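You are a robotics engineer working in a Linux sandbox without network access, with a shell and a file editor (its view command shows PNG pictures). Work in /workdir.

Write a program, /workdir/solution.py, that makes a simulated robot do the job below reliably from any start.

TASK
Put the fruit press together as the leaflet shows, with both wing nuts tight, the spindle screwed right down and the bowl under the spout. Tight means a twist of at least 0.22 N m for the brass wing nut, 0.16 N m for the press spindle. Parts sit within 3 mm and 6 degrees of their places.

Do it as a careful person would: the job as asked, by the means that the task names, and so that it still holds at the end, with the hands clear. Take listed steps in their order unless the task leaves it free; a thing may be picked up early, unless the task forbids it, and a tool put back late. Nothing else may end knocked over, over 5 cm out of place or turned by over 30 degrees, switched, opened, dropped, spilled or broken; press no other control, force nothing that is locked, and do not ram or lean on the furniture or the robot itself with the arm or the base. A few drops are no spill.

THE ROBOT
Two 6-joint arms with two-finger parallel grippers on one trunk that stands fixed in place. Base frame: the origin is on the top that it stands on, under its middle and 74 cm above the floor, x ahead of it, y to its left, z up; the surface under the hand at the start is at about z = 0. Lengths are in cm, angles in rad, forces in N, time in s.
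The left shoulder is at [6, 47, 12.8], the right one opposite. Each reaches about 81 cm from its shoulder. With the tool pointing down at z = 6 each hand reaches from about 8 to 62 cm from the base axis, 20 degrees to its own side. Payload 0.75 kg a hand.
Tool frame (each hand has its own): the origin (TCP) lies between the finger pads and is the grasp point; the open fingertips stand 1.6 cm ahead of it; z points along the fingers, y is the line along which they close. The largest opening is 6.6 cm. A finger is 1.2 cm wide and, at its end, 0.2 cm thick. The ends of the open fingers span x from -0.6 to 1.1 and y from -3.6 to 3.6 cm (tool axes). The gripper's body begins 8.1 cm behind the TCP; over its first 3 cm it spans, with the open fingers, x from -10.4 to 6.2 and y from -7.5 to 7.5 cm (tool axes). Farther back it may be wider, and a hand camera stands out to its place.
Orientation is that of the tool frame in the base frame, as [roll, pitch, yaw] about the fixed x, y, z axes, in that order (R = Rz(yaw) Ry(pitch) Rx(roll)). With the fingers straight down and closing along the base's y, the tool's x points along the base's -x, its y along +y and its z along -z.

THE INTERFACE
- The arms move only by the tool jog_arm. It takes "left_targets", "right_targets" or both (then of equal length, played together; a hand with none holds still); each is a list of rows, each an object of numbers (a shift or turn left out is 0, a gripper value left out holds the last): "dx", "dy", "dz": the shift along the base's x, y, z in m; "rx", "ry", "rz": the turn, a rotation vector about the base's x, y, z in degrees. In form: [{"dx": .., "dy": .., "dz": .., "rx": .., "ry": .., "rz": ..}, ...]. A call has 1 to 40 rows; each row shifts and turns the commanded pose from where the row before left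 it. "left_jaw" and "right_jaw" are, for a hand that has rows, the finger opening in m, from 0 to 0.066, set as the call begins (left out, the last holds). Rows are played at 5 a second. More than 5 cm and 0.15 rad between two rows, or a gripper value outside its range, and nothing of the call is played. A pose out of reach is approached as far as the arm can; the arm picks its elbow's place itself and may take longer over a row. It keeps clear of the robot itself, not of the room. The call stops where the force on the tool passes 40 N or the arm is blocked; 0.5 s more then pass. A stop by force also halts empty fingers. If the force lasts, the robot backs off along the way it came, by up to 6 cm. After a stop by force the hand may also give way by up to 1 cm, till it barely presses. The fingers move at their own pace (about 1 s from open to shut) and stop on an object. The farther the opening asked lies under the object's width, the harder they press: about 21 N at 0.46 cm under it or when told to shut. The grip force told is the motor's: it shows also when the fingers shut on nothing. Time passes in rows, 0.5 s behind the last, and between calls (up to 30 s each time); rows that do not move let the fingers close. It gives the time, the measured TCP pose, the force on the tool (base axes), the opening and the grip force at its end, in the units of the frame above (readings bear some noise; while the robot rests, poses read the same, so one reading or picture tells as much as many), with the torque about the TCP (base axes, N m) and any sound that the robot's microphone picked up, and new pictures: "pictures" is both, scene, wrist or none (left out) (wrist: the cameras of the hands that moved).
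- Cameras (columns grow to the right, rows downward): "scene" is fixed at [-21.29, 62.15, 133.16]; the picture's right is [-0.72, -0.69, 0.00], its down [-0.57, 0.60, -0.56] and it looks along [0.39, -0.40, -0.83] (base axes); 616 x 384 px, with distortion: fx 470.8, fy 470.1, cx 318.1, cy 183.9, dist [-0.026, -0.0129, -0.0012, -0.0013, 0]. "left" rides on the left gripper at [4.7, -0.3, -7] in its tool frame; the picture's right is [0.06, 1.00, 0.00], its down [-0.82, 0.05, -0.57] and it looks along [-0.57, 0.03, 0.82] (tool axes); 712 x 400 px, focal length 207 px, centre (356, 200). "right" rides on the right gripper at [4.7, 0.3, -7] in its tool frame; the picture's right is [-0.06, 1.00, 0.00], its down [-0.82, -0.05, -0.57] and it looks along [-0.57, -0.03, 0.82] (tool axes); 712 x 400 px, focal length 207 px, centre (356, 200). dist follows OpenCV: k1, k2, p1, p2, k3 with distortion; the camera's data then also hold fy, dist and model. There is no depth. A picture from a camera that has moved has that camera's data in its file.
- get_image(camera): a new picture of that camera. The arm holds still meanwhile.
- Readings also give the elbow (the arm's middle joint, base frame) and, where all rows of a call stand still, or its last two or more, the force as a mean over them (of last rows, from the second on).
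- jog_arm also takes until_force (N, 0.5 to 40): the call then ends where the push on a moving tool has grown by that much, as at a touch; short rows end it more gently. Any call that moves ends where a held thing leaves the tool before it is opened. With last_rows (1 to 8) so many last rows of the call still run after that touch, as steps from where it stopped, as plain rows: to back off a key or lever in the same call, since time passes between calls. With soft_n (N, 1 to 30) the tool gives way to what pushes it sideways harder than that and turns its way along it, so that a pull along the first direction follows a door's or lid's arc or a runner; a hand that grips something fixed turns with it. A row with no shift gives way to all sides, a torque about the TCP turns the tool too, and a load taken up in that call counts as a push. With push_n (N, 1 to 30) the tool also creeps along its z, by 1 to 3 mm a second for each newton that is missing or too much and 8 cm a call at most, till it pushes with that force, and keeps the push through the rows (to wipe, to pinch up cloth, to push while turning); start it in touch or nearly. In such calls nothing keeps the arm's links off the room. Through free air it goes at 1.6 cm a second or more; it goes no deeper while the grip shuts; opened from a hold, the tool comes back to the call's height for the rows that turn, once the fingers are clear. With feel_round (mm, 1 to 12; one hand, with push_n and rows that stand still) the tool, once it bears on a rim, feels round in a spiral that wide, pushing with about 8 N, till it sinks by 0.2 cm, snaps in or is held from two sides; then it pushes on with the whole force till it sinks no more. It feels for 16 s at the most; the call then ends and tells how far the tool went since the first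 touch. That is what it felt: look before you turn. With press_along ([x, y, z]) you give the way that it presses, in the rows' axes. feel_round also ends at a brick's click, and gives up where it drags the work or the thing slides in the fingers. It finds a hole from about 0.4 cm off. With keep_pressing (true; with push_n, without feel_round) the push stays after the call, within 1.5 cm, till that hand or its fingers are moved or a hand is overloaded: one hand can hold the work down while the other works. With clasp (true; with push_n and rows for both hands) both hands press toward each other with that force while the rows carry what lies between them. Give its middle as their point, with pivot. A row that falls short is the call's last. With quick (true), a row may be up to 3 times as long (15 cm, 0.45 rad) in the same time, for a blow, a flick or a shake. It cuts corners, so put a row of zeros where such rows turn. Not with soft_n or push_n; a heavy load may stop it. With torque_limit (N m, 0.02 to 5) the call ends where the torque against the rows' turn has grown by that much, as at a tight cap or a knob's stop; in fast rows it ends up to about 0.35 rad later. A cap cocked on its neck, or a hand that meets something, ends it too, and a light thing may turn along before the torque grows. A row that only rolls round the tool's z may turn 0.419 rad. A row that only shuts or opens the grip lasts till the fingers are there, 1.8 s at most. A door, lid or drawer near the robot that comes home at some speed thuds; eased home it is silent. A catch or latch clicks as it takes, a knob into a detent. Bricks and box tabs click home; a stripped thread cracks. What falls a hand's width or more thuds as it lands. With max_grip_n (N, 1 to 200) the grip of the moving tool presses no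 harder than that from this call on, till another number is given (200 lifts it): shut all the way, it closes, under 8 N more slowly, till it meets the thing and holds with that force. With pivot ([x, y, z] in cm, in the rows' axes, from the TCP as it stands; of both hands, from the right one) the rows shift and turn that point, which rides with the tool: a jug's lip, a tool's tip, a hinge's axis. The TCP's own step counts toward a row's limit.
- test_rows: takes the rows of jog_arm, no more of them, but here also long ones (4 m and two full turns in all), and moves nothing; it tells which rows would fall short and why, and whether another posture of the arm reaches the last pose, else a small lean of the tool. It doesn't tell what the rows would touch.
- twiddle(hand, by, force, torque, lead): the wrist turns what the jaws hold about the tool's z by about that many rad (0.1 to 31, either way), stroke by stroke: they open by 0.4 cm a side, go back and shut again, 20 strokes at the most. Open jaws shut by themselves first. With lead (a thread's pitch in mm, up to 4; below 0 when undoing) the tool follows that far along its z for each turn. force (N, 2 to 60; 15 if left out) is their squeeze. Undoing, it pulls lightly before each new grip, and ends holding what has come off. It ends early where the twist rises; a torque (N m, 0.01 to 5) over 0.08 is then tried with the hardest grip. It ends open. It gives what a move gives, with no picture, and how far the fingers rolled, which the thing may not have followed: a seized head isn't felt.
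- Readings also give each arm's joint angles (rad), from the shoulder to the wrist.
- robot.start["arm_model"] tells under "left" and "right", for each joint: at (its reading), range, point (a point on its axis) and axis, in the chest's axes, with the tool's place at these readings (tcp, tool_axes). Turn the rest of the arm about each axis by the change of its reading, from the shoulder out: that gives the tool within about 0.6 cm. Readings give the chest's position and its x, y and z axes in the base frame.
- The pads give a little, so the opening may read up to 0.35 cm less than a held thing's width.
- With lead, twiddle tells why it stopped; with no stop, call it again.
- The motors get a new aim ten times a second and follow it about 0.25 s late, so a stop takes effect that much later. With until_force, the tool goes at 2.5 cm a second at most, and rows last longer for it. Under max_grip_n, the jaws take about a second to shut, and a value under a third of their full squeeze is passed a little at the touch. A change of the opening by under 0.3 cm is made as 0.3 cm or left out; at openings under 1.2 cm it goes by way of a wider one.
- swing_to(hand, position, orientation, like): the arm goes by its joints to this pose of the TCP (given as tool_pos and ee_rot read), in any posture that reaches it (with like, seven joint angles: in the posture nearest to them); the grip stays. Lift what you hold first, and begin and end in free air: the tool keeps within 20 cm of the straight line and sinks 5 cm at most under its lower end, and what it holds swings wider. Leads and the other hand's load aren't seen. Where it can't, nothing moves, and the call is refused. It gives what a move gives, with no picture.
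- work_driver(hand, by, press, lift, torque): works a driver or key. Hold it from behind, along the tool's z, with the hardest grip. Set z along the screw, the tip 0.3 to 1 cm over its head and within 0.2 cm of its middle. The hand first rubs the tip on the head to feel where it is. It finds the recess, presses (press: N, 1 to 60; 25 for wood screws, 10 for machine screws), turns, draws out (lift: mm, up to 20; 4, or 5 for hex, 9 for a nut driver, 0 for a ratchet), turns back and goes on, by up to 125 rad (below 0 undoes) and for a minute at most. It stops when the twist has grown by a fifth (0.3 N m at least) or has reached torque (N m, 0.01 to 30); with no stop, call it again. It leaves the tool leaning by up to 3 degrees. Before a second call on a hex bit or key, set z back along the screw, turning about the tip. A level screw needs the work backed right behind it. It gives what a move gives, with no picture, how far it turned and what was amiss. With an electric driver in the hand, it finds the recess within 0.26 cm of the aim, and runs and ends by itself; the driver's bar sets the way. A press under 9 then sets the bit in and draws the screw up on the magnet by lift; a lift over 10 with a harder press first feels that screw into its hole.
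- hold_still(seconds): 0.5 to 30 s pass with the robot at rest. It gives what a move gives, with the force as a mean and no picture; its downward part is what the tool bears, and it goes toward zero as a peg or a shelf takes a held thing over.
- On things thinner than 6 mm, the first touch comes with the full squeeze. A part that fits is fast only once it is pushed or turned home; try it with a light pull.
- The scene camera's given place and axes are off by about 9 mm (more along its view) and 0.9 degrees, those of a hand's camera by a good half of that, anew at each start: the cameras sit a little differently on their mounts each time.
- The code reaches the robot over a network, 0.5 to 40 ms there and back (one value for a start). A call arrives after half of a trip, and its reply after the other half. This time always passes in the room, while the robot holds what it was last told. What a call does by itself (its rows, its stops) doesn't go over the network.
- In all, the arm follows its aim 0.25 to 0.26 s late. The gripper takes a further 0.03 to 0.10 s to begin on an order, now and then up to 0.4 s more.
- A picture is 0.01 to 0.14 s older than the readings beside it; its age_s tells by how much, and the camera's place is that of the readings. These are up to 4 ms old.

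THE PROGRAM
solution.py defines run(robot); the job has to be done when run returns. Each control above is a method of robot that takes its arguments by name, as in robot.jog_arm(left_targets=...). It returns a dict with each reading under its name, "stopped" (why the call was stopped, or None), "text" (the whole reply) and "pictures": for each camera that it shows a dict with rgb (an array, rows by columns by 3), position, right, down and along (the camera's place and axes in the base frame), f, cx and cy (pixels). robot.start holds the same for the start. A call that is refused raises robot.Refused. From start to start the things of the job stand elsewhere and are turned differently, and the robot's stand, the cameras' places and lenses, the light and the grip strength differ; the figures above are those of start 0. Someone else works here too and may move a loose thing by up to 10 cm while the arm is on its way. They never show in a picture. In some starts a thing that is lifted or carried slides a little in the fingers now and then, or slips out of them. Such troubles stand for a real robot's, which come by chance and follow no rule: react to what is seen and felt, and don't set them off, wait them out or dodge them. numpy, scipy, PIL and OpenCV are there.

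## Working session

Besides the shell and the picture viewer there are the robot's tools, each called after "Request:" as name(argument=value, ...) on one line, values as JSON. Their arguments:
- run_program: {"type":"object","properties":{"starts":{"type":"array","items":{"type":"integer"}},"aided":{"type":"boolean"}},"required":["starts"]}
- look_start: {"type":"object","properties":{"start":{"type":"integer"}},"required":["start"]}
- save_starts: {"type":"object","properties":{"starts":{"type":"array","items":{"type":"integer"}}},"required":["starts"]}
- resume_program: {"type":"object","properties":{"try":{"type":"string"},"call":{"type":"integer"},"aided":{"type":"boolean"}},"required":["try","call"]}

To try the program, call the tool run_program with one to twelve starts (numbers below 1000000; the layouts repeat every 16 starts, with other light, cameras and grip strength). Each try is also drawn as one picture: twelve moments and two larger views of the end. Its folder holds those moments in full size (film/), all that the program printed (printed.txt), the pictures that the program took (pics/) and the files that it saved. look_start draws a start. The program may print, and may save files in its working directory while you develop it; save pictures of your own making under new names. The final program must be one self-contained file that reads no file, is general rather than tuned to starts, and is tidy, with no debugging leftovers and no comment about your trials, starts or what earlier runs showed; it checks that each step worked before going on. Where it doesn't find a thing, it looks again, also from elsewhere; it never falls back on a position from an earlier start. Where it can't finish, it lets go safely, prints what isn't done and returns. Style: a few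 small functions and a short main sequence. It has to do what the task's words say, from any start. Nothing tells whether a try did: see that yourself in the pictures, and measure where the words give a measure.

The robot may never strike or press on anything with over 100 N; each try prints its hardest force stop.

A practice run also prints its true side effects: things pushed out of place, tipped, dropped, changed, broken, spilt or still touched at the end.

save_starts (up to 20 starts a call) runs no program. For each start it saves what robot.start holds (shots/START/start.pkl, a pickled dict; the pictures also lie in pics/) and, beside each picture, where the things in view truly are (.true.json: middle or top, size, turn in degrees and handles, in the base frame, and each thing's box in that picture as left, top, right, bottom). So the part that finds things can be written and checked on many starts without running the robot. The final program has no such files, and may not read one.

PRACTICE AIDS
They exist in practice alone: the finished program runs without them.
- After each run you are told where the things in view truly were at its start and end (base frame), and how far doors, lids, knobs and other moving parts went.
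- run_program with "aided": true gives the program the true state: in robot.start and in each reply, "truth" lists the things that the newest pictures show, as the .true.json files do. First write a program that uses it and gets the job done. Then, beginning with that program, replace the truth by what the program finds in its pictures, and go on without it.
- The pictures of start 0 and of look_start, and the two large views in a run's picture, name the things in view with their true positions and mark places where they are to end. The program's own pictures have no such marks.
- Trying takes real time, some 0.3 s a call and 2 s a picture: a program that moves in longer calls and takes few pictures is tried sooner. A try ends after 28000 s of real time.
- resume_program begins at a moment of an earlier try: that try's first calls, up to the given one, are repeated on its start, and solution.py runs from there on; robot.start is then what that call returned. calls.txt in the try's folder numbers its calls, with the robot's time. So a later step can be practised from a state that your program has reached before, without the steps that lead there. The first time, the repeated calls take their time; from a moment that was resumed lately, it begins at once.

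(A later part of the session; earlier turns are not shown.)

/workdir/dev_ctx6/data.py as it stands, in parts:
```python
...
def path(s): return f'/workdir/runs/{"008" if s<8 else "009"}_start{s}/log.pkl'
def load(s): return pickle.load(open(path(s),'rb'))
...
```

```bash
cd /workdir/dev; cat job.py; echo ------; cat exp_full.py; echo ------; cat exp.py; echo -----; cat dbg.py; echo -----; cat drops.py
```

```text
from hands import *

# ---------------------------------------------------------------- the job

ENTRY = dict(grid=1.4, plate=0, block=0, stave=1.4, hoop=1.4, beam=2.75, nut=0.6, spindle=0.45, bowl=0)
SHORT = dict(hoop=0.7)
LOOSE = ('grid', 'plate', 'block', 'bowl')
PECKS = ((0, 0), (0, 0), (0.12, 0), (-0.12, 0), (0, 0.1), (0, -0.1), (0.24, 0), (-0.24, 0),
         (0.12, 0.1), (-0.12, -0.1), (0.12, -0.1), (-0.12, 0.1), (0.36, 0), (-0.36, 0))
Thread = namedtuple('Thread', 'seat pitch hub fork depth play torque')
THREADS = dict(nut=Thread(17.86, 0.125, 0.92, 0.9, 0.55, 45, 0.22), spindle=Thread(14.2, 0.8, 1.1, 6.2, 1.1, 32, 0.16))


def caught(arm):
    """Start the held part in its thread with a small turn; a light pull tells whether it has taken."""
    arm.slide(at(z=-0.4) @ arm.tool, 0.3)
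    arm.slide(at(z=-0.1) @ arm.tool @ arm.grasp @ at(yaw=-6) @ inv(arm.grasp), 0.5)
    start = arm.tool[2, 3]
    for pulls in range(1, 6):
        arm.slide(at(z=0.6) @ arm.tool, 0.4)
        note('caught', arm.tool[2, 3] - start, arm.force)  # dev
        if arm.tool[2, 3] - start > 0.35:
            return False
        if arm.force[2] < -10:
            break
    arm.slide(at(z=0.9 - 0.6 * pulls) @ arm.tool, 0.4)
    return True


def seat(bench, arm, goal):
    """Put the held part in its place on the press, pecking round about for a place that holds it closely."""
    kind = arm.held.kind
    entry, short = ENTRY[kind], SHORT.get(kind, 0)
    above = at(-2.8, 0, 0.6) @ goal if kind == 'bowl' else at(z=max(LIFT[kind], entry + 1)) @ goal
    heights = [entry - 0.6] * (entry - short > 1) + [short or -0.15] * (1 + (kind == 'spindle'))
    bench.travel(arm, bench.press.T @ above @ inv(arm.grasp))
    bench.hover(arm, bench.sight(bench.inspect(arm)) @ above, 1)
    bench.sight(bench.inspect(arm))
    seen = bench.consensus(arm, goal)
    for k, peck in enumerate([(0, 0)] * 5 if kind in LOOSE else PECKS):
        T = seen @ pose(put(at(yaw=yaw_of(goal @ inv(arm.grasp))), (*peck, 0))) @ goal
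        bench.hover(arm, at(z=(0 if kind in LOOSE and k else entry) + 0.35) @ T)
        if bench.lower(arm, T, heights[-1:] if kind in LOOSE else heights):
            off = np.linalg.norm((arm.tool @ arm.grasp - T)[:2, 3])
            if off < 0.1 + 0.03 * k if kind in LOOSE else kind not in THREADS or caught(arm):
                return bench.release(arm)
        bench.check(arm.slide(at(z=0.6) @ arm.tool, 0.4))
        bench.inspect(arm)
    raise Mishap(f'the {kind} does not go in')


def seat_beam(bench, arm, goal):
    """Thread the beam on the studs. It hides them, so the press is sighted from both sides first."""
    above, offsets = at(z=LIFT['beam']) @ goal, []
    for x in (-5, 5):
        T = bench.press.T @ at(x) @ above @ inv(arm.grasp)
        if reachable(arm.solve(T)):
            bench.travel(arm, T)
            offsets.append(step_of(inv(bench.press.T) @ bench.sight(bench.inspect(arm))))
    seen = bench.press.T @ nudge(np.mean(offsets or [np.zeros(6)], 0))
    for x, y in PECKS:
        T = seen @ goal @ at(x, y)
        bench.hover(arm, at(z=ENTRY['beam'] + 0.8) @ T, 2)
        bench.inspect(arm)
        bench.hover(arm, at(z=ENTRY['beam'] + 0.45) @ T)
        bench.lower(arm, T, [ENTRY['beam'] - 0.5])
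        for swing in (0.8, 1.6, 2.4, 0):
            bench.inspect(arm, SLID_GRASP)
            holes = put(arm.held.T, [(POST, 0, 0), (-POST, 0, 0)])
            depth = STUD_TOP - put(inv(seen), holes)[:, 2]
            note('depth', depth, arm.force)  # dev
            if depth.min() > 0.25:
                for height in (1.4, 0.6, -0.1):
                    bench.lower(arm, seen @ goal, [height])
                    bench.inspect(arm, SLID_GRASP)
                return bench.release(arm)
            if np.ptp(depth) < 0.4 or not swing:
                break
            stud = pose(holes[depth.argmax()])
            way = [stud @ at(z=-down, yaw=side * swing) @ inv(stud) @ arm.tool for down, side in ((0.05, 1), (0.15, -1), (0.2, 0))]
            bench.check(arm.sweep(arm.solve(np.array(way)), 0.08))
        bench.check(arm.slide(at(z=LIFT['beam'] + 1) @ T @ inv(arm.grasp), 0.4))
    raise Mishap('the beam does not go on')


def sits(bench, thing, place):
    """Whether a part is well within the play that its place allows; a screwed one may be down to its seat."""
    off = min((step_of(inv(bench.press.T @ T) @ thing.T) for T in place), key=lambda d: abs(d[5]))
    askew = np.linalg.norm(off[3:5] if len(place) > 8 else off[3:])
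    sunk = place[0][2, 3] - THREADS[thing.kind].seat if thing.kind in THREADS else 0
    return np.hypot(*off[:2]) < (0.2 if thing.kind in LOOSE else 0.7) and -0.3 - sunk < off[2] < 0.3 and askew < 0.09


def plan(bench, thing, place, shunned=(), relays=True):
    """The cost, arm, grip and goal of a part's next move, and whether that goal is on the press."""
    room, kind = bench.room(thing), thing.kind
    if kind in FALLS and thing.T[2, 2] < 0.7:
        return plan_righting(bench, room, thing, shunned)
    goals, stops = [bench.press.T @ at(z=SHORT.get(kind, 0)) @ T for T in place], []
    cost, arm, grip, k = hops(room, bench.arms, thing, GRIPS[kind], goals, stops, shunned)
    if cost > 8 and relays:
        rest, period, _ = RESTS[kind][0]
        stops = stopovers(room, thing.shape, rest, range(0, max(period, 15), 15))
        cost, arm, grip, k = hops(room, bench.arms, thing, GRIPS[kind], goals, stops, shunned)
    return cost, arm, grip, [*place, *stops][k], k < len(place)


def plan_righting(bench, room, thing, shunned):
    """The next move toward standing a fallen part up on the table."""
    fall = max(FALLS[thing.kind], key=lambda fall: fall.rest[2, :3] @ thing.T[2, :3])
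    goals, stops = (stopovers(room, thing.shape, rest, range(0, 360, 15)) for rest in (fall.righted, fall.rest))
    cost, arm, grip, k = hops(room, bench.arms, thing, fall.grips, goals, stops, shunned)
    return cost, arm, grip, [*goals, *stops][k], False


def move(bench, thing, place, shunned):
    """Take a part one move on: to its place, or to the table where one grip can't do it."""
    cost, arm, grip, goal, last = plan(bench, thing, place, shunned)
    note('PLAN', thing.kind, cost, arm.name, grip.width, 'tilt', round(np.degrees(np.arccos(-(thing.T @ grip.T)[2, 2]))), goal[:3, 3], 'up%.1f' % goal[2, 2], last)  # dev
    if cost == np.inf:
        return bench.shove(thing)
    shunned.append((arm, grip))
    bench.take(arm, thing, grip)
    if last:
        (seat_beam if thing.kind == 'beam' else seat)(bench, arm, goal)
        bench.measure(arm, thing, [inv(bench.press.T) @ thing.T, goal])
    else:
        bench.set_down(arm, goal)
    shunned.pop()
    if last and not sits(bench, thing, place):
        note('MISHAP', 'not in place')  # dev
        bench.relocate(thing)


def install(bench, kind, place):
    """Bring a part to its place and screw it down if it has a thread, anew after a mishap."""
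    thing = min((t for t in bench.all(kind) if not t.placed), key=lambda t: plan(bench, t, place, relays=False)[0])
    shunned = []
    for _ in range(14):
        try:
            if not sits(bench, thing, place):
                move(bench, thing, place, shunned)
            if sits(bench, thing, place):
                if kind in THREADS:
                    keep(bench, kind + '_in%d' % sum(t.placed for t in bench.all(kind)))  # dev
                    screw(bench, thing, place[0])
                thing.placed = True
                return
        except Mishap as mishap:
            note('MISHAP', mishap, truth(thing))  # dev
            if isinstance(mishap, Gone) or any(arm.held and not arm.holds for arm in bench.arms):
                del shunned[-1:]
            bench.recover(thing)
    raise Mishap(f'the {kind} could not be put in its place')


def hardest_first(bench, kind):
    """The places of a kind, those first that are the hardest to get at once the others are filled."""
    def cost(place):
        filled = [(SHAPES[kind], bench.press.T @ other[0]) for other in PLACES[kind] if other is not place]
        room = Room([thing.body for thing in bench.things if thing.kind != kind] + filled, bench.extent)
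        return min((effort(room, arm, kind, [bench.press.T @ T for T in place], GRIPS[kind])
                    + [grip.cost for grip in GRIPS[kind]]).min() for arm in bench.arms)

    return sorted(PLACES[kind], key=cost, reverse=True) if len(PLACES[kind]) > 1 else PLACES[kind]


def fork(arm, thing):
    """The tool pose, as upright as the reach allows, with the open fingers astride a screwed part, and its tilt."""
    thread = THREADS[thing.kind]
    away = np.degrees(np.arctan2(*(thing.T[:3, 3] - arm.shoulder)[1::-1]))
    for tilt in range(0, 36, 2):
        rise = max(0, 1.4 * np.sin(np.radians(tilt)) + thread.depth - thread.fork + 0.35)
        centre = pose(put(thing.T, (0, 0, thread.fork + rise))) @ turn('z', away) @ turn('y', -tilt)
        tools = np.array([centre @ turn('z', yaw_of(thing.T) - away + flip) @ DOWN @ at(z=thread.depth - 1.54)
                          for flip in (0, 180)])
        q, back = arm.solve(tools), arm.solve(tools @ at(z=-BACK))
        if span(q).max() < REACH - 1 and span(back).max() < REACH - 0.3 and back[:, 4].max() < HIGH[4] - 0.04:
            return tools[np.where(q[:, 5] > LOW[5], q[:, 5], 9).argmin()], tilt
    return None, np.inf


def stroke(bench, arm, thing):
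    """Set the fork on a screwed part, turn it on by half a turn and draw back; True if the twist stopped it."""
    thread, (T, tilt) = THREADS[thing.kind], fork(arm, thing)
    opening = 2 * thread.hub + 0.3 + 1.7 * thread.depth * np.tan(np.radians(tilt))
    if abs(arm.solve(T) - arm.q)[5] > 0.3:
        arm.sweep([arm.solve(T @ at(z=-BACK))])
    arm.slide(T @ at(z=0.3 - BACK))
    arm.settle(T @ at(z=0.3 - BACK), within=0.15, tries=2)
    stopped = None
    if arm.reach(T @ at(z=-1.2), 0.7) and arm.reach(T @ at(z=-0.2), 0.5):
        arm.settle(T, within=0.15, tries=2)
        arm.play([], hold=2, jaw=opening)
        start = arm.q
        note('fork', tilt, change(T, arm.tool), np.degrees(start[5]))  # dev
        stopped = arm.sweep([np.r_[start[:5], min(start[5] + np.radians(225), 2.85)]], torque_limit=thread.torque + 0.12)
        turned = max(0, np.degrees(arm.q[5] - start[5]) - thread.play)
        note('turned', turned, change(T, arm.tool)[:3], arm.force, bench.link.reply[arm.name + '_ft_torque'], arm.width)  # dev
        arm.sweep([arm.q - [0, 0, 0, 0, 0, 0.3]], jaw=opening + 1)
        thing.T = thing.T @ at(z=-thread.pitch * turned / 360, yaw=-turned)
    else: note('MISHAP', 'fork blocked', change(T, arm.tool), arm.force)  # dev
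    if not arm.reach(arm.tool @ at(z=-BACK - put(inv(T), arm.tool[:3, 3])[2]), 1):
        note('MISHAP', 'fork stuck', change(T, arm.tool), arm.force)  # dev
        arm.play([], hold=4, jaw=opening + 2)
        arm.reach(pose((T @ at(z=-BACK))[:3, 3], arm.tool[:3, :3]), 0.7)
    return bool(stopped) and 'torque' in stopped


def screw(bench, thing, goal):
    """Turn a nut or the spindle down till the twist has stopped it twice running on its seat."""
    thread, stops = THREADS[thing.kind], 0
    arm = min(bench.arms, key=lambda arm: fork(arm, thing)[1])
    bench.travel(arm, fork(arm, thing)[0] @ at(z=-BACK), jaw=2 * thread.hub + 1.5)
    for _ in range(50):
        guesses = [inv(bench.press.T) @ thing.T @ at(yaw=yaw) for yaw in range(0, 180, 20)]
        found = bench.measure(arm, thing, guesses, (0.1, 0.1, 0.4, 0.01, 0.01, 0.3))
        thing.T = bench.press.T @ at(*goal[:2, 3], found[2, 3], yaw_of(found))
        if stops >= 2 and found[2, 3] < thread.seat + 0.25:
            return
        stops = stops + 1 if stroke(bench, arm, thing) else 0
        arm.sweep([arm.solve(fork(arm, thing)[0] @ at(z=-BACK))])
    raise Mishap(f'the {thing.kind} does not get tight')
------
from job import *
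from rec import Rec
import traceback
def flow(b,until=None):
    for kind in PLACES:
        for i,place in enumerate(hardest_first(b,kind)):
            there=[t for t in b.all(kind) if t.placed and min(np.linalg.norm((b.press.T@T-t.T)[:2,3]) for T in place)<1.5]
            b.kind=kind
            if not there: install(b,kind,place); keep(b,kind+str(i)+'t'*(kind in THREADS))
        if kind==until: return
    b.go_home()
def run(robot,start=None,until=None,before=None):
    robot=Rec(robot); D.out=open('notes.txt','w')
    if start: b=restore(robot,start)
    else: b=Bench(robot); D.link=b.link
    try:
        b.kind='survey'
        if not start: b.survey(); keep(b,'surveyed')
        if before: before(b)
        flow(b,until)
        print('done')
    except Exception as e:
        traceback.print_exc(file=D.out); note(b.link.reply['text'][:300]); print('FAIL',len(robot.log),b.kind,repr(e))
    robot.save()
------
import exp_full, drops
def run(robot):
    drops.arm_drops(dict(nut=4,bowl=1,beam=1,spindle=1,hoop=1),int(abs(robot.start['left_tool_pos'][0])*100))
    exp_full.run(robot)
-----
"""development helpers: notes and overlay pictures"""
from eye import *
import os,pickle,vw
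np.set_printoptions(precision=2,suppress=True,linewidth=200)
class D: n=0; link=None; on=True; out=None; extra=0
def note(*a):
    if D.on: print('[%s]'%(len(D.link.robot.log)-1+D.link.robot.base if D.link else ''),*[round(float(x),2) if isinstance(x,(float,np.floating)) else x for x in a],flush=True,file=D.out)
def change(A,B):
    return np.r_[(B[:3,3]-A[:3,3])*10,np.degrees(step_of(B@inv(A))[3:])].round(1)
def show(v,bodies,others=(),s=1.5,tag=''):
    if not D.on: return
    im=vw.big(vw.up(np.clip(v.rgb,0,255),.7),s)
    for i,(sh,T) in enumerate(bodies):
        L=outline(v,sh,T,bodies[:i]+bodies[i+1:]+list(others),gap=4)
        for u,w in (v.size-.5-L['uv'])*s-.5: cv2.circle(im,(int(u*4),int(w*4)),3,((255,255,0),(0,255,255),(255,0,255))[i%3],-1,cv2.LINE_AA,2)
    os.makedirs('o',exist_ok=True)
    cv2.imwrite('o/%04d%s.jpg'%(len(D.link.robot.log)-1+D.link.robot.base,tag),im,[1,92])
def keep(bench,name):
    r=bench.link.robot; bench.link.robot=None; rep=bench.link.reply; bench.link.reply=None
    pickle.dump((len(r.log)-1+r.base,bench),open(name+'.pkl','wb')); bench.link.robot=r; bench.link.reply=rep
    note('KEPT',name)
def restore(robot,path):
    n,bench=pickle.load(open(path,'rb')); robot.base=n; bench.link.robot=robot; bench.link.reply=robot.start; D.link=bench.link
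    from parts import SHAPES
    for t in bench.things: t.shape=SHAPES[t.kind]; t.origin=getattr(t,'origin',t.T)
    for a in bench.arms: a.sightings=getattr(a,'sightings',[])
    return bench
def nearest_truth(thing,p=None):
    L=[t for t in D.link.reply.get('truth') or [] if thing.kind in t['name']]
    return min(L,key=lambda t:np.linalg.norm(np.array(t['centre'])-(thing.middle if p is None else p)),default=None)
def truth(thing,press=None):
    t=nearest_truth(thing)
    if not t: return ''
    c=np.array(t['centre'])
    if press is not None:
        p=press.T[:2,3]; c[:2]-=[31+5*round((p[0]-31)/5),5*round(p[1]/5)]
    return 'T %s y%d t%d f%.1f'%(c.round(1),t['yaw'],t['tilt'],t['foot_top_z'][0])
def hang(arm):
    t=nearest_truth(arm.held,arm.tool[:3,3])
    return 'hang %.1f t%d'%(t['centre'][2]-arm.tool[2,3],t['tilt']) if t and np.linalg.norm(t['centre']-arm.tool[:3,3])<9.5 else ''
-----
"""practice only: open the fingers in mid travel, to exercise the recovery"""
from job import *
import exp_full, job
def arm_drops(budget,seed):
    rng=np.random.default_rng(seed); go=Bench.go; budget=dict(budget)
    def dropping(self,arm,T,spare=None,jaw=None):
        th=arm.held
        if th and budget.get(th.kind,0)>0 and (arm.tool@arm.grasp)[2,2]>.7 and self.press.covers((T@arm.grasp)[:3,3]) and not self.press.covers((arm.tool@arm.grasp)[:3,3]):
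            legs=route(self.room(th),arm,arm.solve(T),arm.width,put(arm.grasp,part_points(th.shape)))
            if not legs: return go(self,arm,T,spare,jaw)
            starts=[arm.q]+[q for q,_ in legs]
            path=np.vstack([arm.spaced([a,b],np.clip(1.6*gap,.7,4)) for a,(b,gap) in zip(starts,legs)])
            P=(arm.place(path)@arm.grasp)[:,:3,3]
            ok=[k for k in range(5,len(path)) if not any(t.covers(P[k]+d) for t in self.others(th) for d in np.array([[0,0,0],[2,0,0],[-2,0,0],[0,2,0],[0,-2,0]]))]
            if ok:
                k=rng.choice(ok); budget[th.kind]-=1
                arm.play(path[:k-2],hold=0); arm.play(path[k-2:k+1],jaw=6.6,hold=6); arm.play([],jaw=0,hold=6)
                note('DROP',th.kind,P[k]); raise Mishap('dropped for practice')
        return go(self,arm,T,spare,jaw)
    Bench.go=dropping
```

```bash
cd /workdir/dev; cat rec.py; cat d1.py; cat rep.py; cat fin.py; ls ../runs | tail -20; ls ../runs/037_start12 | head -50; df -h /workdir | tail -1
```

```text
import pickle
from dbg import note
class Rec:
    """wraps the robot and keeps every reply"""
    def __init__(s,robot): s.r=robot; s.start=robot.start; s.Refused=robot.Refused; s.log=[('start',{},robot.start)]; s.base=0
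    def __getattr__(s,n):
        def f(**kw):
            r=getattr(s.r,n)(**kw); s.log.append((n,kw,{k:v for k,v in r.items() if k!='pictures'}))
            if r.get('stopped') or 'ound' in r['text'] or 'heard' in r['text']: note('!!',repr(r['text'][:r['text'].find('t: ')][:300]),r.get('stopped'),[l for l in r['text'].split('\n') if 'ound' in l or 'hear' in l])
            return r
        return f
    def save(s,name='log.pkl'): pickle.dump((s.base,s.log[1:]),open(name,'wb'))
import sys,pickle,glob,numpy as np
sys.path.insert(0,'/workdir/dev')
from job import *
def feats(q):
    _,fore,tool=links(np.zeros(3),q); 
    up=np.sin(q[:,1]+CRANK); fo=np.sin(q[:,1]+q[:,2]); out=np.c_[np.cos(q[:,0]),np.sin(q[:,0]),0*q[:,0]]
    return np.c_[np.ones(len(q)),up,fo,(tool[:,:3,2]*out).sum(1),(tool[:,:3,0]*out).sum(1)]
for d in sorted(glob.glob('/workdir/runs/037*'))+sorted(glob.glob('/workdir/runs/031*')):
    base,log=pickle.load(open(d+'/log.pkl','rb')); n,b=pickle.load(open(d+'/surveyed.pkl','rb'))
    a=b.arms[0]; h='left'; aim=None; Q=[];Dr=[]
    import json
    p0=None
    for i,(c,kw,r) in enumerate(log,1):
        if h+'_targets' not in kw: continue
        if r['stopped'] or 'out of reach' in r['text']: break
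        T=pose(r[h+'_tool_pos'],Rotation.from_euler('xyz',r[h+'_ee_rot']).as_matrix())
        if i<=n: continue
        if aim is None: aim=a.aim.copy()
        for w in kw[h+'_targets']:
            aim[:3,3]+=[100*w.get(k,0) for k in('dx','dy','dz')]
            aim[:3,:3]=Rotation.from_rotvec(np.radians([w.get(k,0) for k in('rx','ry','rz')])).as_matrix()@aim[:3,:3]
        q=joints(a.shoulder,T)
        if span(q)<58.5: Q.append(q); Dr.append(np.degrees(joints(a.shoulder,aim)-q))
    Q=np.array(Q);Dr=np.array(Dr); F=feats(Q); tot=Dr[:,1]+Dr[:,2]+Dr[:,4]
    c=np.linalg.lstsq(F,np.c_[Dr[:,[1,2,4]],tot],rcond=None)[0]
    print(d[-11:],len(Q),'mean',Dr.mean(0),'sd',Dr.std(0),'pitchsum %.2f %.2f'%(tot.mean(),tot.std()),c[:,3],'res %.2f'%(tot-F@c[:,3]).std())
print(c.T)
"""compact report of runs: rep.py 025 [starts]"""
import os,sys,glob,re
for d in sorted(glob.glob(f'/workdir/runs/{sys.argv[1]}_*'),key=lambda d:int(d.split('start')[1])):
    if sys.argv[2:] and d.split('start')[1] not in sys.argv[2:]: continue
    L=open(d+'/notes.txt').read().split('\n'); out=[]; ev=[]; pecks=0; strokes=0; cur=''
    for l in L:
        m=re.match(r'\[(\d+)\] (\S+) ?(.*)',l)
        if not m: continue
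        i,k,r=m.groups()
        if k=='PLAN':
            w=r.split(); cur=w[0]; pecks=0; out.append('%s%s%s%s'%(cur[:2] if not out or cur[:2]!=last else '',w[2][0].upper() if w[-1]=='True' else w[2][0],w[5],'w'*(w[3]=='4.4'))); last=cur[:2]
        if k=='hover': pecks+=1
        if k=='measure' and pecks: 
            if pecks>2+(cur=='beam')*0: out[-1]+='(%d)'%(pecks-1 if cur!='beam' else pecks//2)
            pecks=0
        if k=='turned': strokes+=1
        if k=='KEPT' and r.endswith('t'): out.append('s%d'%strokes); strokes=0
        if 'for practice' in r or 'thud' in r: continue
        if k in('MISHAP','RELOCATE','DONE','DROP','SHOVE','REFIT') or k=='SLID' and max(abs(float(x)) for x in re.findall(r'-?[0-9.]+',r.split(']')[1]))>6 or k=='!!' and 'torque grew' not in r and 'held thing left' not in r: ev.append('   %s %s %s %s'%(i,cur,k,re.sub(r'\s+',' ',r.replace('; the commanded pose is now the measured one',''))[:130]))
    print(d.split('/')[-1],' '.join(out)); print('\n'.join(ev[:int(os.environ.get('N',16))]))
"""last true offsets (mm, deg) of the loose parts on the press: fin.py RUN..."""
import sys,pickle,glob,numpy as np,re
for run in sys.argv[1:]:
  for d in sorted(glob.glob(f'/workdir/runs/{run}_*')):
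    base,log=pickle.load(open(d+'/log.pkl','rb')); n,b=None,None
    sys.path.insert(0,'/workdir/dev'); import job
    p=pickle.load(open(d+'/surveyed.pkl','rb'))[1].press.T[:2,3]; c0=np.array([31+5*round((p[0]-31)/5),5*round(p[1]/5)])
    out={}
    for c,kw,r in log:
        for t in r.get('truth') or []:
            for k,z,x,per in (('grid',7,0,90),('plate',9,0,0),('block',12.5,0,90),('bowl',2.8,-12.78,0)):
                o=(np.array(t['centre'][:2])-c0-[x,0])*10
                if k in t['name'] and t['centre'][2]>z and np.hypot(*o)<8 and t['centre'][2]<z+.95:
                    out.setdefault(k,[]).append('%.0f,%.0f'%tuple(o)+(' %d°'%((t['yaw']+45)%90-45) if per else ''))
    print(d[-11:],' | '.join(f'{k} {v[min(2,len(v)-1)]} > {v[-1]}' for k,v in out.items()))
028_start4
029_start4
030_start4
031_start10
031_start6
031_start7
031_start8
031_start9
032_start10
033_start6
034_start11
034_start12
034_start13
035_start11
036_start13
037_start11
037_start12
037_start13
037_start14
037_start15
beam0.pkl
block0.pkl
calls.txt
film
film.png
grid0.pkl
hoop0.pkl
log.pkl
notes.txt
nut0t.pkl
nut1t.pkl
nut_in0.pkl
nut_in1.pkl
o
pics
plate0.pkl
printed.txt
solution.py
spindle_in0.pkl
stave0.pkl
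stave1.pkl
stave2.pkl
stave3.pkl
stave4.pkl
stave5.pkl
stave6.pkl
stave7.pkl
surveyed.pkl
/dev/vda        252G  4.7G   77G   6% /
```

```bash
cd /workdir/dev; python fin.py 037 031; for s in 14 11; do awk '/PLAN grid/,/KEPT block0/' ../runs/037_start$s/notes.txt | grep -E "hover|lower|measure|PLAN" | cut -c1-170; done
```

```text
037_start11 grid 0,0 -1° > 0,-1 -1° | plate -1,-1 > -1,0 | block 2,2 0° > -1,0 0°
037_start12 grid 0,0 0° > 0,1 0° | plate 1,0 > 1,0 | block -2,0 0° > 0,1 0°
037_start13 grid 1,-1 0° > 0,-1 0° | plate 0,0 > 0,0 | block 0,0 0° > 0,0 0°
037_start14 grid 1,0 0° > 3,-2 0° | plate 1,0 > 1,0 | block 0,-1 0° > 0,-1 0° | bowl 2,-1 > 1,-1
037_start15 grid -2,-1 0° > 0,-1 1° | plate 0,0 > 0,0 | block 0,0 -1° > 0,0 0°
031_start10 grid 0,1 0° > 0,1 0° | plate 1,0 > 1,0 | block 1,0 0° > 0,0 0°
/031_start6 grid -3,3 0° > 1,0 1° | plate 0,-1 > 0,-1 | block 1,-2 -1° > 1,-1 0° | bowl 1,1 > 1,-1
/031_start7 grid -1,2 0° > -1,2 1° | plate 1,-1 > 0,0 | block -1,1 0° > 1,0 0° | bowl 2,0 > 2,0
/031_start8 grid 0,0 0° > 0,1 0° | plate 0,1 > 0,1 | block -2,-1 0° > 0,1 0° | bowl -0,0 > -0,2
/031_start9 grid 0,0 0° > 1,1 0° | plate 0,1 > 0,1 | block 0,1 0° > 1,0 0° | bowl 2,1 > 1,0
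[18] PLAN grid 4.46 left 1.4 tilt 8 [0.  0.  6.4] up1.0 True
[32] hover [ 0.4  0.   1.2  0.4 -0.4  0.3] T [0.  0.  9.7] y-90 t0 f8.9
[38] hover [-1.4  1.  -2.8 -0.   0.6  0. ] T [-0.1  0.1  8.7] y-90 t1 f7.8
[39] lower -0.15 [ 0.7 -0.3 -0.   0.1 -0.2 -0.4] [0.3 1.8 6. ] T [0.1 0.  7.2] y-90 t0 f6.4
[42] measure grid 0.68 [ 0.11 -0.04  6.39] 89.74 0.17 T [0.1 0.  7.2] y-90 t0 f6.4
[42] PLAN plate 4.52 left 3.14 tilt 24 [0. 0. 8.] up1.0 True
[62] hover [ 1.9  1.1 -2.4  0.4 -0.5 -0.1] T [ 0.2  0.1 11.7] y-16 t1 f9.6
[66] hover [ 0.2 -0.1 -1.1  0.4 -0.2 -0.3] T [ 0.   0.  10.1] y-16 t1 f8.1
[67] lower -0.15 [ 0.4 -0.9  0.1  0.  -0.1 -0.3] [0.5 0.3 3.2] T [ 0.  -0.1  9.9] y-16 t0 f8.0
[73] hover [-0.6  0.6  0.   0.2  0.5  0.4] T [ 0.   0.  10.2] y-15 t1 f8.3
[74] lower -0.15 [ 0.2  0.1  0.2 -0.2 -0.2  0. ] [ 0.9 -0.9  5.4] T [0.1 0.  9.9] y-16 t0 f8.0
[77] measure plate 0.69 [ 0.07 -0.    7.98] 14.62 0.78 T [0.1 0.  9.9] y-16 t0 f8.0
[77] PLAN block 10.22 right 4.6 tilt 32 [15.  0.  0.] up1.0 False
[92] hover [-0.4  0.  -0.1  0.1 -0.7  0.5] T [-26.2 -10.3   1.6] y-1 t1 f0.3
[93] lower -0.1 [-1.4  0.7  3.2  0.5 -0.1  0.1] [-0.5  1.7  1.1] T [-26.3 -10.3   1.4] y-1 t1 f0.1
[96] PLAN block 4.06 left 4.6 tilt 0 [ 0.   0.  11.8] up1.0 True
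[108] PLAN block 5.31 left 4.6 tilt 8 [ 0.   0.  11.8] up1.0 True
[126] hover [-0.3  0.7 -2.1  0.3  0.1 -0.1] T [-0.1  0.  14.3] y180 t1 f13.1
[128] hover [-0.3  0.3  0.3  0.  -0.2  0.2] T [-0.1  0.  13.4] y-180 t1 f12.1
[129] lower -0.15 [ 0.3 -0.2  1.  -0.3 -0.3  0.2] [ 0.7 -2.3  1.9] T [ 0.  -0.1 13.1] y-180 t1 f11.9
[132] measure block 0.76 [-0.   -0.06 11.84] 179.9 1.71 T [ 0.  -0.1 13. ] y180 t0 f11.8
[18] PLAN grid 4.01 left 1.4 tilt 8 [0.  0.  6.4] up1.0 True
[29] PLAN grid 4.41 left 1.4 tilt 16 [0.  0.  6.4] up1.0 True
[44] hover [ 0.1 -1.   0.5 -0.3  0.7  0.5] T [ 0.  -0.1  9.6] y-90 t1 f8.8
[48] hover [-0.4  0.2 -0.8  0.2 -0.2 -0.5] T [0.  0.  8.9] y-91 t0 f8.0
[49] lower -0.15 [-0.  -0.1 -0.1  0.2 -0.3 -0.6] [-0.6  0.4  3.6] T [0.  0.  7.2] y-91 t0 f6.4
[52] measure grid 0.62 [0.   0.02 6.42] 89.32 0.45 T [0.  0.  7.2] y-91 t0 f6.4
[52] PLAN plate 4.44 right 3.14 tilt 16 [0. 0. 8.] up1.0 True
[73] hover [ 0.4 -0.8  2.   0.4  0.3  0. ] T [ 0.1 -0.1 12.1] y-100 t0 f10.1
[79] hover [-0.2 -0.3  3.1 -0.2 -0.3 -0. ] T [ 0.   0.  10.5] y-100 t1 f8.6
[80] lower -0.15 [-1.   0.8  0.   0.3 -0.   0.1] [-2.3 -2.4  1.5] T [-0.1  0.   9.9] y-100 t0 f8.0
[87] hover [ 2.4 -0.6 -1.2 -0.6 -0.9  0.4] T [ 0.2 -0.1 10.1] y-100 t1 f8.1
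[88] lower -0.15 [ 1.9 -0.3  0.3  0.4 -0.3 -0.1] [4.2 6.3 3.8] T [ 0.2 -0.1  9.9] y-100 t0 f8.0
[95] hover [-0.9  0.3 -3.1 -0.2  0.1  0.3] T [-0.1  0.   9.9] y-99 t0 f8.0
[96] lower -0.15 [-0.7 -0.4  0.3  0.1 -0.  -0.1] [4.2 5.2 3.2] T [-0.1  0.   9.9] y-100 t0 f8.0
[99] measure plate 0.68 [-0.06 -0.02  8.02] 45.21 1.0 T [-0.1  0.   9.9] y-100 t0 f8.0
[99] PLAN block 4.57 right 4.6 tilt 24 [ 0.   0.  11.8] up1.0 True
[117] hover [ 0.6 -0.5  1.4  0.5  0.3  0.2] T [ 0.  -0.1 14.7] y0 t1 f13.4
[123] hover [ 2.2 -1.1 -0.2 -0.3 -0.1  0. ] T [ 0.2 -0.2 13.4] y0 t1 f12.1
[124] lower -0.15 [ 1.8  1.9  2.7  0.3 -0.6  0.1] [2.3 3.6 1.4] T [ 0.2  0.2 13.3] y0 t1 f12.0
[130] hover [-0.3  0.3 -2.5 -0.2 -0.  -0.1] T [ 0.   0.  13.1] y0 t1 f11.9
[131] lower -0.15 [-0.9  0.  -0.1  0.1 -0.   0.2] [2.1 5.4 1.3] T [-0.1  0.  13. ] y0 t1 f11.8
[134] measure block 0.69 [-0.05 -0.02 11.8 ] 89.89 0.47 T [-0.1  0.  13. ] y0 t0 f11.8
```

```bash
cd /workdir/dev; cat > g1.py <<'E'
"""when did a loose part move: g1.py RUNDIR kind"""
import sys,pickle,numpy as np,re
sys.path.insert(0,'/workdir/dev'); import job
d='/workdir/runs/'+sys.argv[1]
base,log=pickle.load(open(d+'/log.pkl','rb'))
kept={int(a):b for a,b in re.findall(r'\[(\d+)\] KEPT (\S+)',open(d+'/notes.txt').read())}
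last={}
for i,(c,kw,r) in enumerate(log,1+base):
    if i in kept: print('   --',i,kept[i])
    for t in r.get('truth') or []:
        for k in sys.argv[2:]:
            if k in t['name']:
                v=tuple(t['centre'])+(t['yaw'],)
                if v!=last.get(k) and t['centre'][2]>6.5: print(i,k,v); last[k]=v
E
python g1.py 037_start14 grid; python g1.py 031_start7 grid | head -20; python - <<'E'
import pickle
base,log=pickle.load(open('/workdir/runs/037_start14/log.pkl','rb'))
print([t for t in log[60][2].get('truth') or []][:2])
E
```

```text
   -- 18 surveyed
29 grid (41.0, 10.1, 8.4, -91.0)
31 grid (41.1, 10.0, 9.2, -90.0)
32 grid (41.0, 10.0, 9.7, -90.0)
34 grid (40.9, 9.9, 9.2, -90.0)
35 grid (41.1, 10.0, 9.2, -90.0)
36 grid (41.1, 10.0, 9.0, -90.0)
38 grid (40.9, 10.1, 8.7, -90.0)
39 grid (41.1, 10.0, 7.2, -90.0)
   -- 42 grid0
67 grid (41.1, 9.9, 7.2, -90.0)
68 grid (41.2, 9.9, 7.2, -90.0)
74 grid (41.3, 9.8, 7.2, -90.0)
   -- 77 plate0
   -- 132 block0
   -- 157 stave0
   -- 185 stave1
   -- 215 stave2
   -- 241 stave3
   -- 267 stave4
   -- 294 stave5
   -- 322 stave6
   -- 348 stave7
   -- 400 hoop0
   -- 457 beam0
   -- 672 nut_in0
   -- 897 nut0t
   -- 956 nut_in1
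   -- 1099 nut1t
   -- 1136 spindle_in0
   -- 1290 spindle0t
   -- 1349 bowl0
   -- 18 surveyed
30 grid (35.4, 23.6, 28.9, 101.0)
31 grid (40.7, 10.1, 8.1, 89.0)
32 grid (40.7, 10.0, 8.1, 90.0)
33 grid (41.0, 9.9, 9.0, 90.0)
34 grid (41.2, 10.0, 9.4, 90.0)
35 grid (41.2, 10.0, 9.5, 90.0)
36 grid (41.0, 9.8, 9.2, 90.0)
37 grid (40.9, 10.0, 9.2, 90.0)
41 grid (41.0, 9.9, 7.7, 90.0)
42 grid (41.1, 9.8, 8.3, 90.0)
43 grid (41.2, 9.8, 8.4, 90.0)
44 grid (40.9, 10.0, 7.6, 90.0)
45 grid (40.9, 10.2, 7.3, 90.0)
46 grid (40.9, 10.1, 7.3, 90.0)
47 grid (41.0, 10.0, 7.3, 90.0)
49 grid (41.1, 9.9, 7.2, 90.0)
50 grid (41.1, 9.9, 7.5, 90.0)
51 grid (41.1, 9.9, 7.6, 90.0)
53 grid (41.1, 10.1, 7.7, 90.0)
[{'name': 'press stave', 'centre': [52.3, 44.5, 4.6], 'size': [1.2, 4.4, 8.0], 'yaw': -115.0, 'tilt': 0, 'foot_top_z': [0.6, 8.6]}, {'name': 'press stave', 'centre': [50.6, 40.9, 4.6], 'size': [1.2, 4.4, 8.0], 'yaw': -115.0, 'tilt': 0, 'foot_top_z': [0.6, 8.6]}]
```

```bash
cd /workdir/runs; grep -H -A3 "held thing left" */notes.txt | grep -E "RELOCATE" | cut -c1-150 | head -5; for f in */notes.txt; do awk -v f=$f '/PLAN/{p=$0} /DROP/{d=1} /held thing left/{s=$1; pl=p} /RELOCATE/{ if(s!=""&&!d) print substr(f,1,11), s, $0; s=""; d=0}' $f; done | cut -c1-150
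```

```text
025_start3/notes.txt-[36] RELOCATE grid [32.   30.61 16.  ] (array([29.09, 33.01,  0.78]), array([0., 0., 1.])) T [29.6 32.5  0.8] y14 t0 f0.0
031_start6/notes.txt-[949] RELOCATE spindle [ 44.42 -40.6    9.  ] (array([ 44.48, -40.52,   3.6 ]), array([-0.03, -0.02,  1.  ])) T [ 43.8 -40.8   3.
031_start6/notes.txt-[967] RELOCATE spindle [ 45.19 -40.17  15.81] (array([ 51.09, -44.05,   1.1 ]), array([ 0.92, -0.4 ,  0.  ])) T [ 50.4 -43.8   1.
037_start11/notes.txt-[476] RELOCATE hoop [43.22 54.14  0.85] t0 T [42.9 54.8  0.9] y-178 t0 f0.0
037_start12/notes.txt-[1087] RELOCATE spindle [ 34.81 -42.66   1.16] t91 
025_start0/ [496] [506] RELOCATE hoop [11.51 15.2  10.7 ] (array([12.5 , 13.76,  0.85]), array([ 0., -0.,  1.])) T [13.5 13.4  0.9] y168 t0 f0.0
025_start1/ [682] [689] RELOCATE nut [ 24.65 -41.52   1.04] (array([ 25.62, -39.15,   1.04]), array([0., 0., 1.])) T [ 24.8 -39.2   0.8] y162 t126 f-0
025_start3/ [30] [36] RELOCATE grid [32.   30.61 16.  ] (array([29.09, 33.01,  0.78]), array([0., 0., 1.])) T [29.6 32.5  0.8] y14 t0 f0.0
031_start6/ [945] [949] RELOCATE spindle [ 44.42 -40.6    9.  ] (array([ 44.48, -40.52,   3.6 ]), array([-0.03, -0.02,  1.  ])) T [ 43.8 -40.8   3.6] 
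031_start6/ [963] [967] RELOCATE spindle [ 45.19 -40.17  15.81] (array([ 51.09, -44.05,   1.1 ]), array([ 0.92, -0.4 ,  0.  ])) T [ 50.4 -43.8   1.1] 
037_start11 [470] [476] RELOCATE hoop [43.22 54.14  0.85] t0 T [42.9 54.8  0.9] y-178 t0 f0.0
037_start11 [536] [584] RELOCATE beam LOST 
037_start12 [431] [456] RELOCATE hoop [45.68 23.22  0.85] t0 T [45.1 23.7  2.3] y-175 t10 f-0.3
037_start12 [1081] [1087] RELOCATE spindle [ 34.81 -42.66   1.16] t91 
037_start14 [600] [609] RELOCATE nut [17.37  5.09  0.92] t90 T [17.3  4.6  0.9] y-173 t90 f-0.6
```

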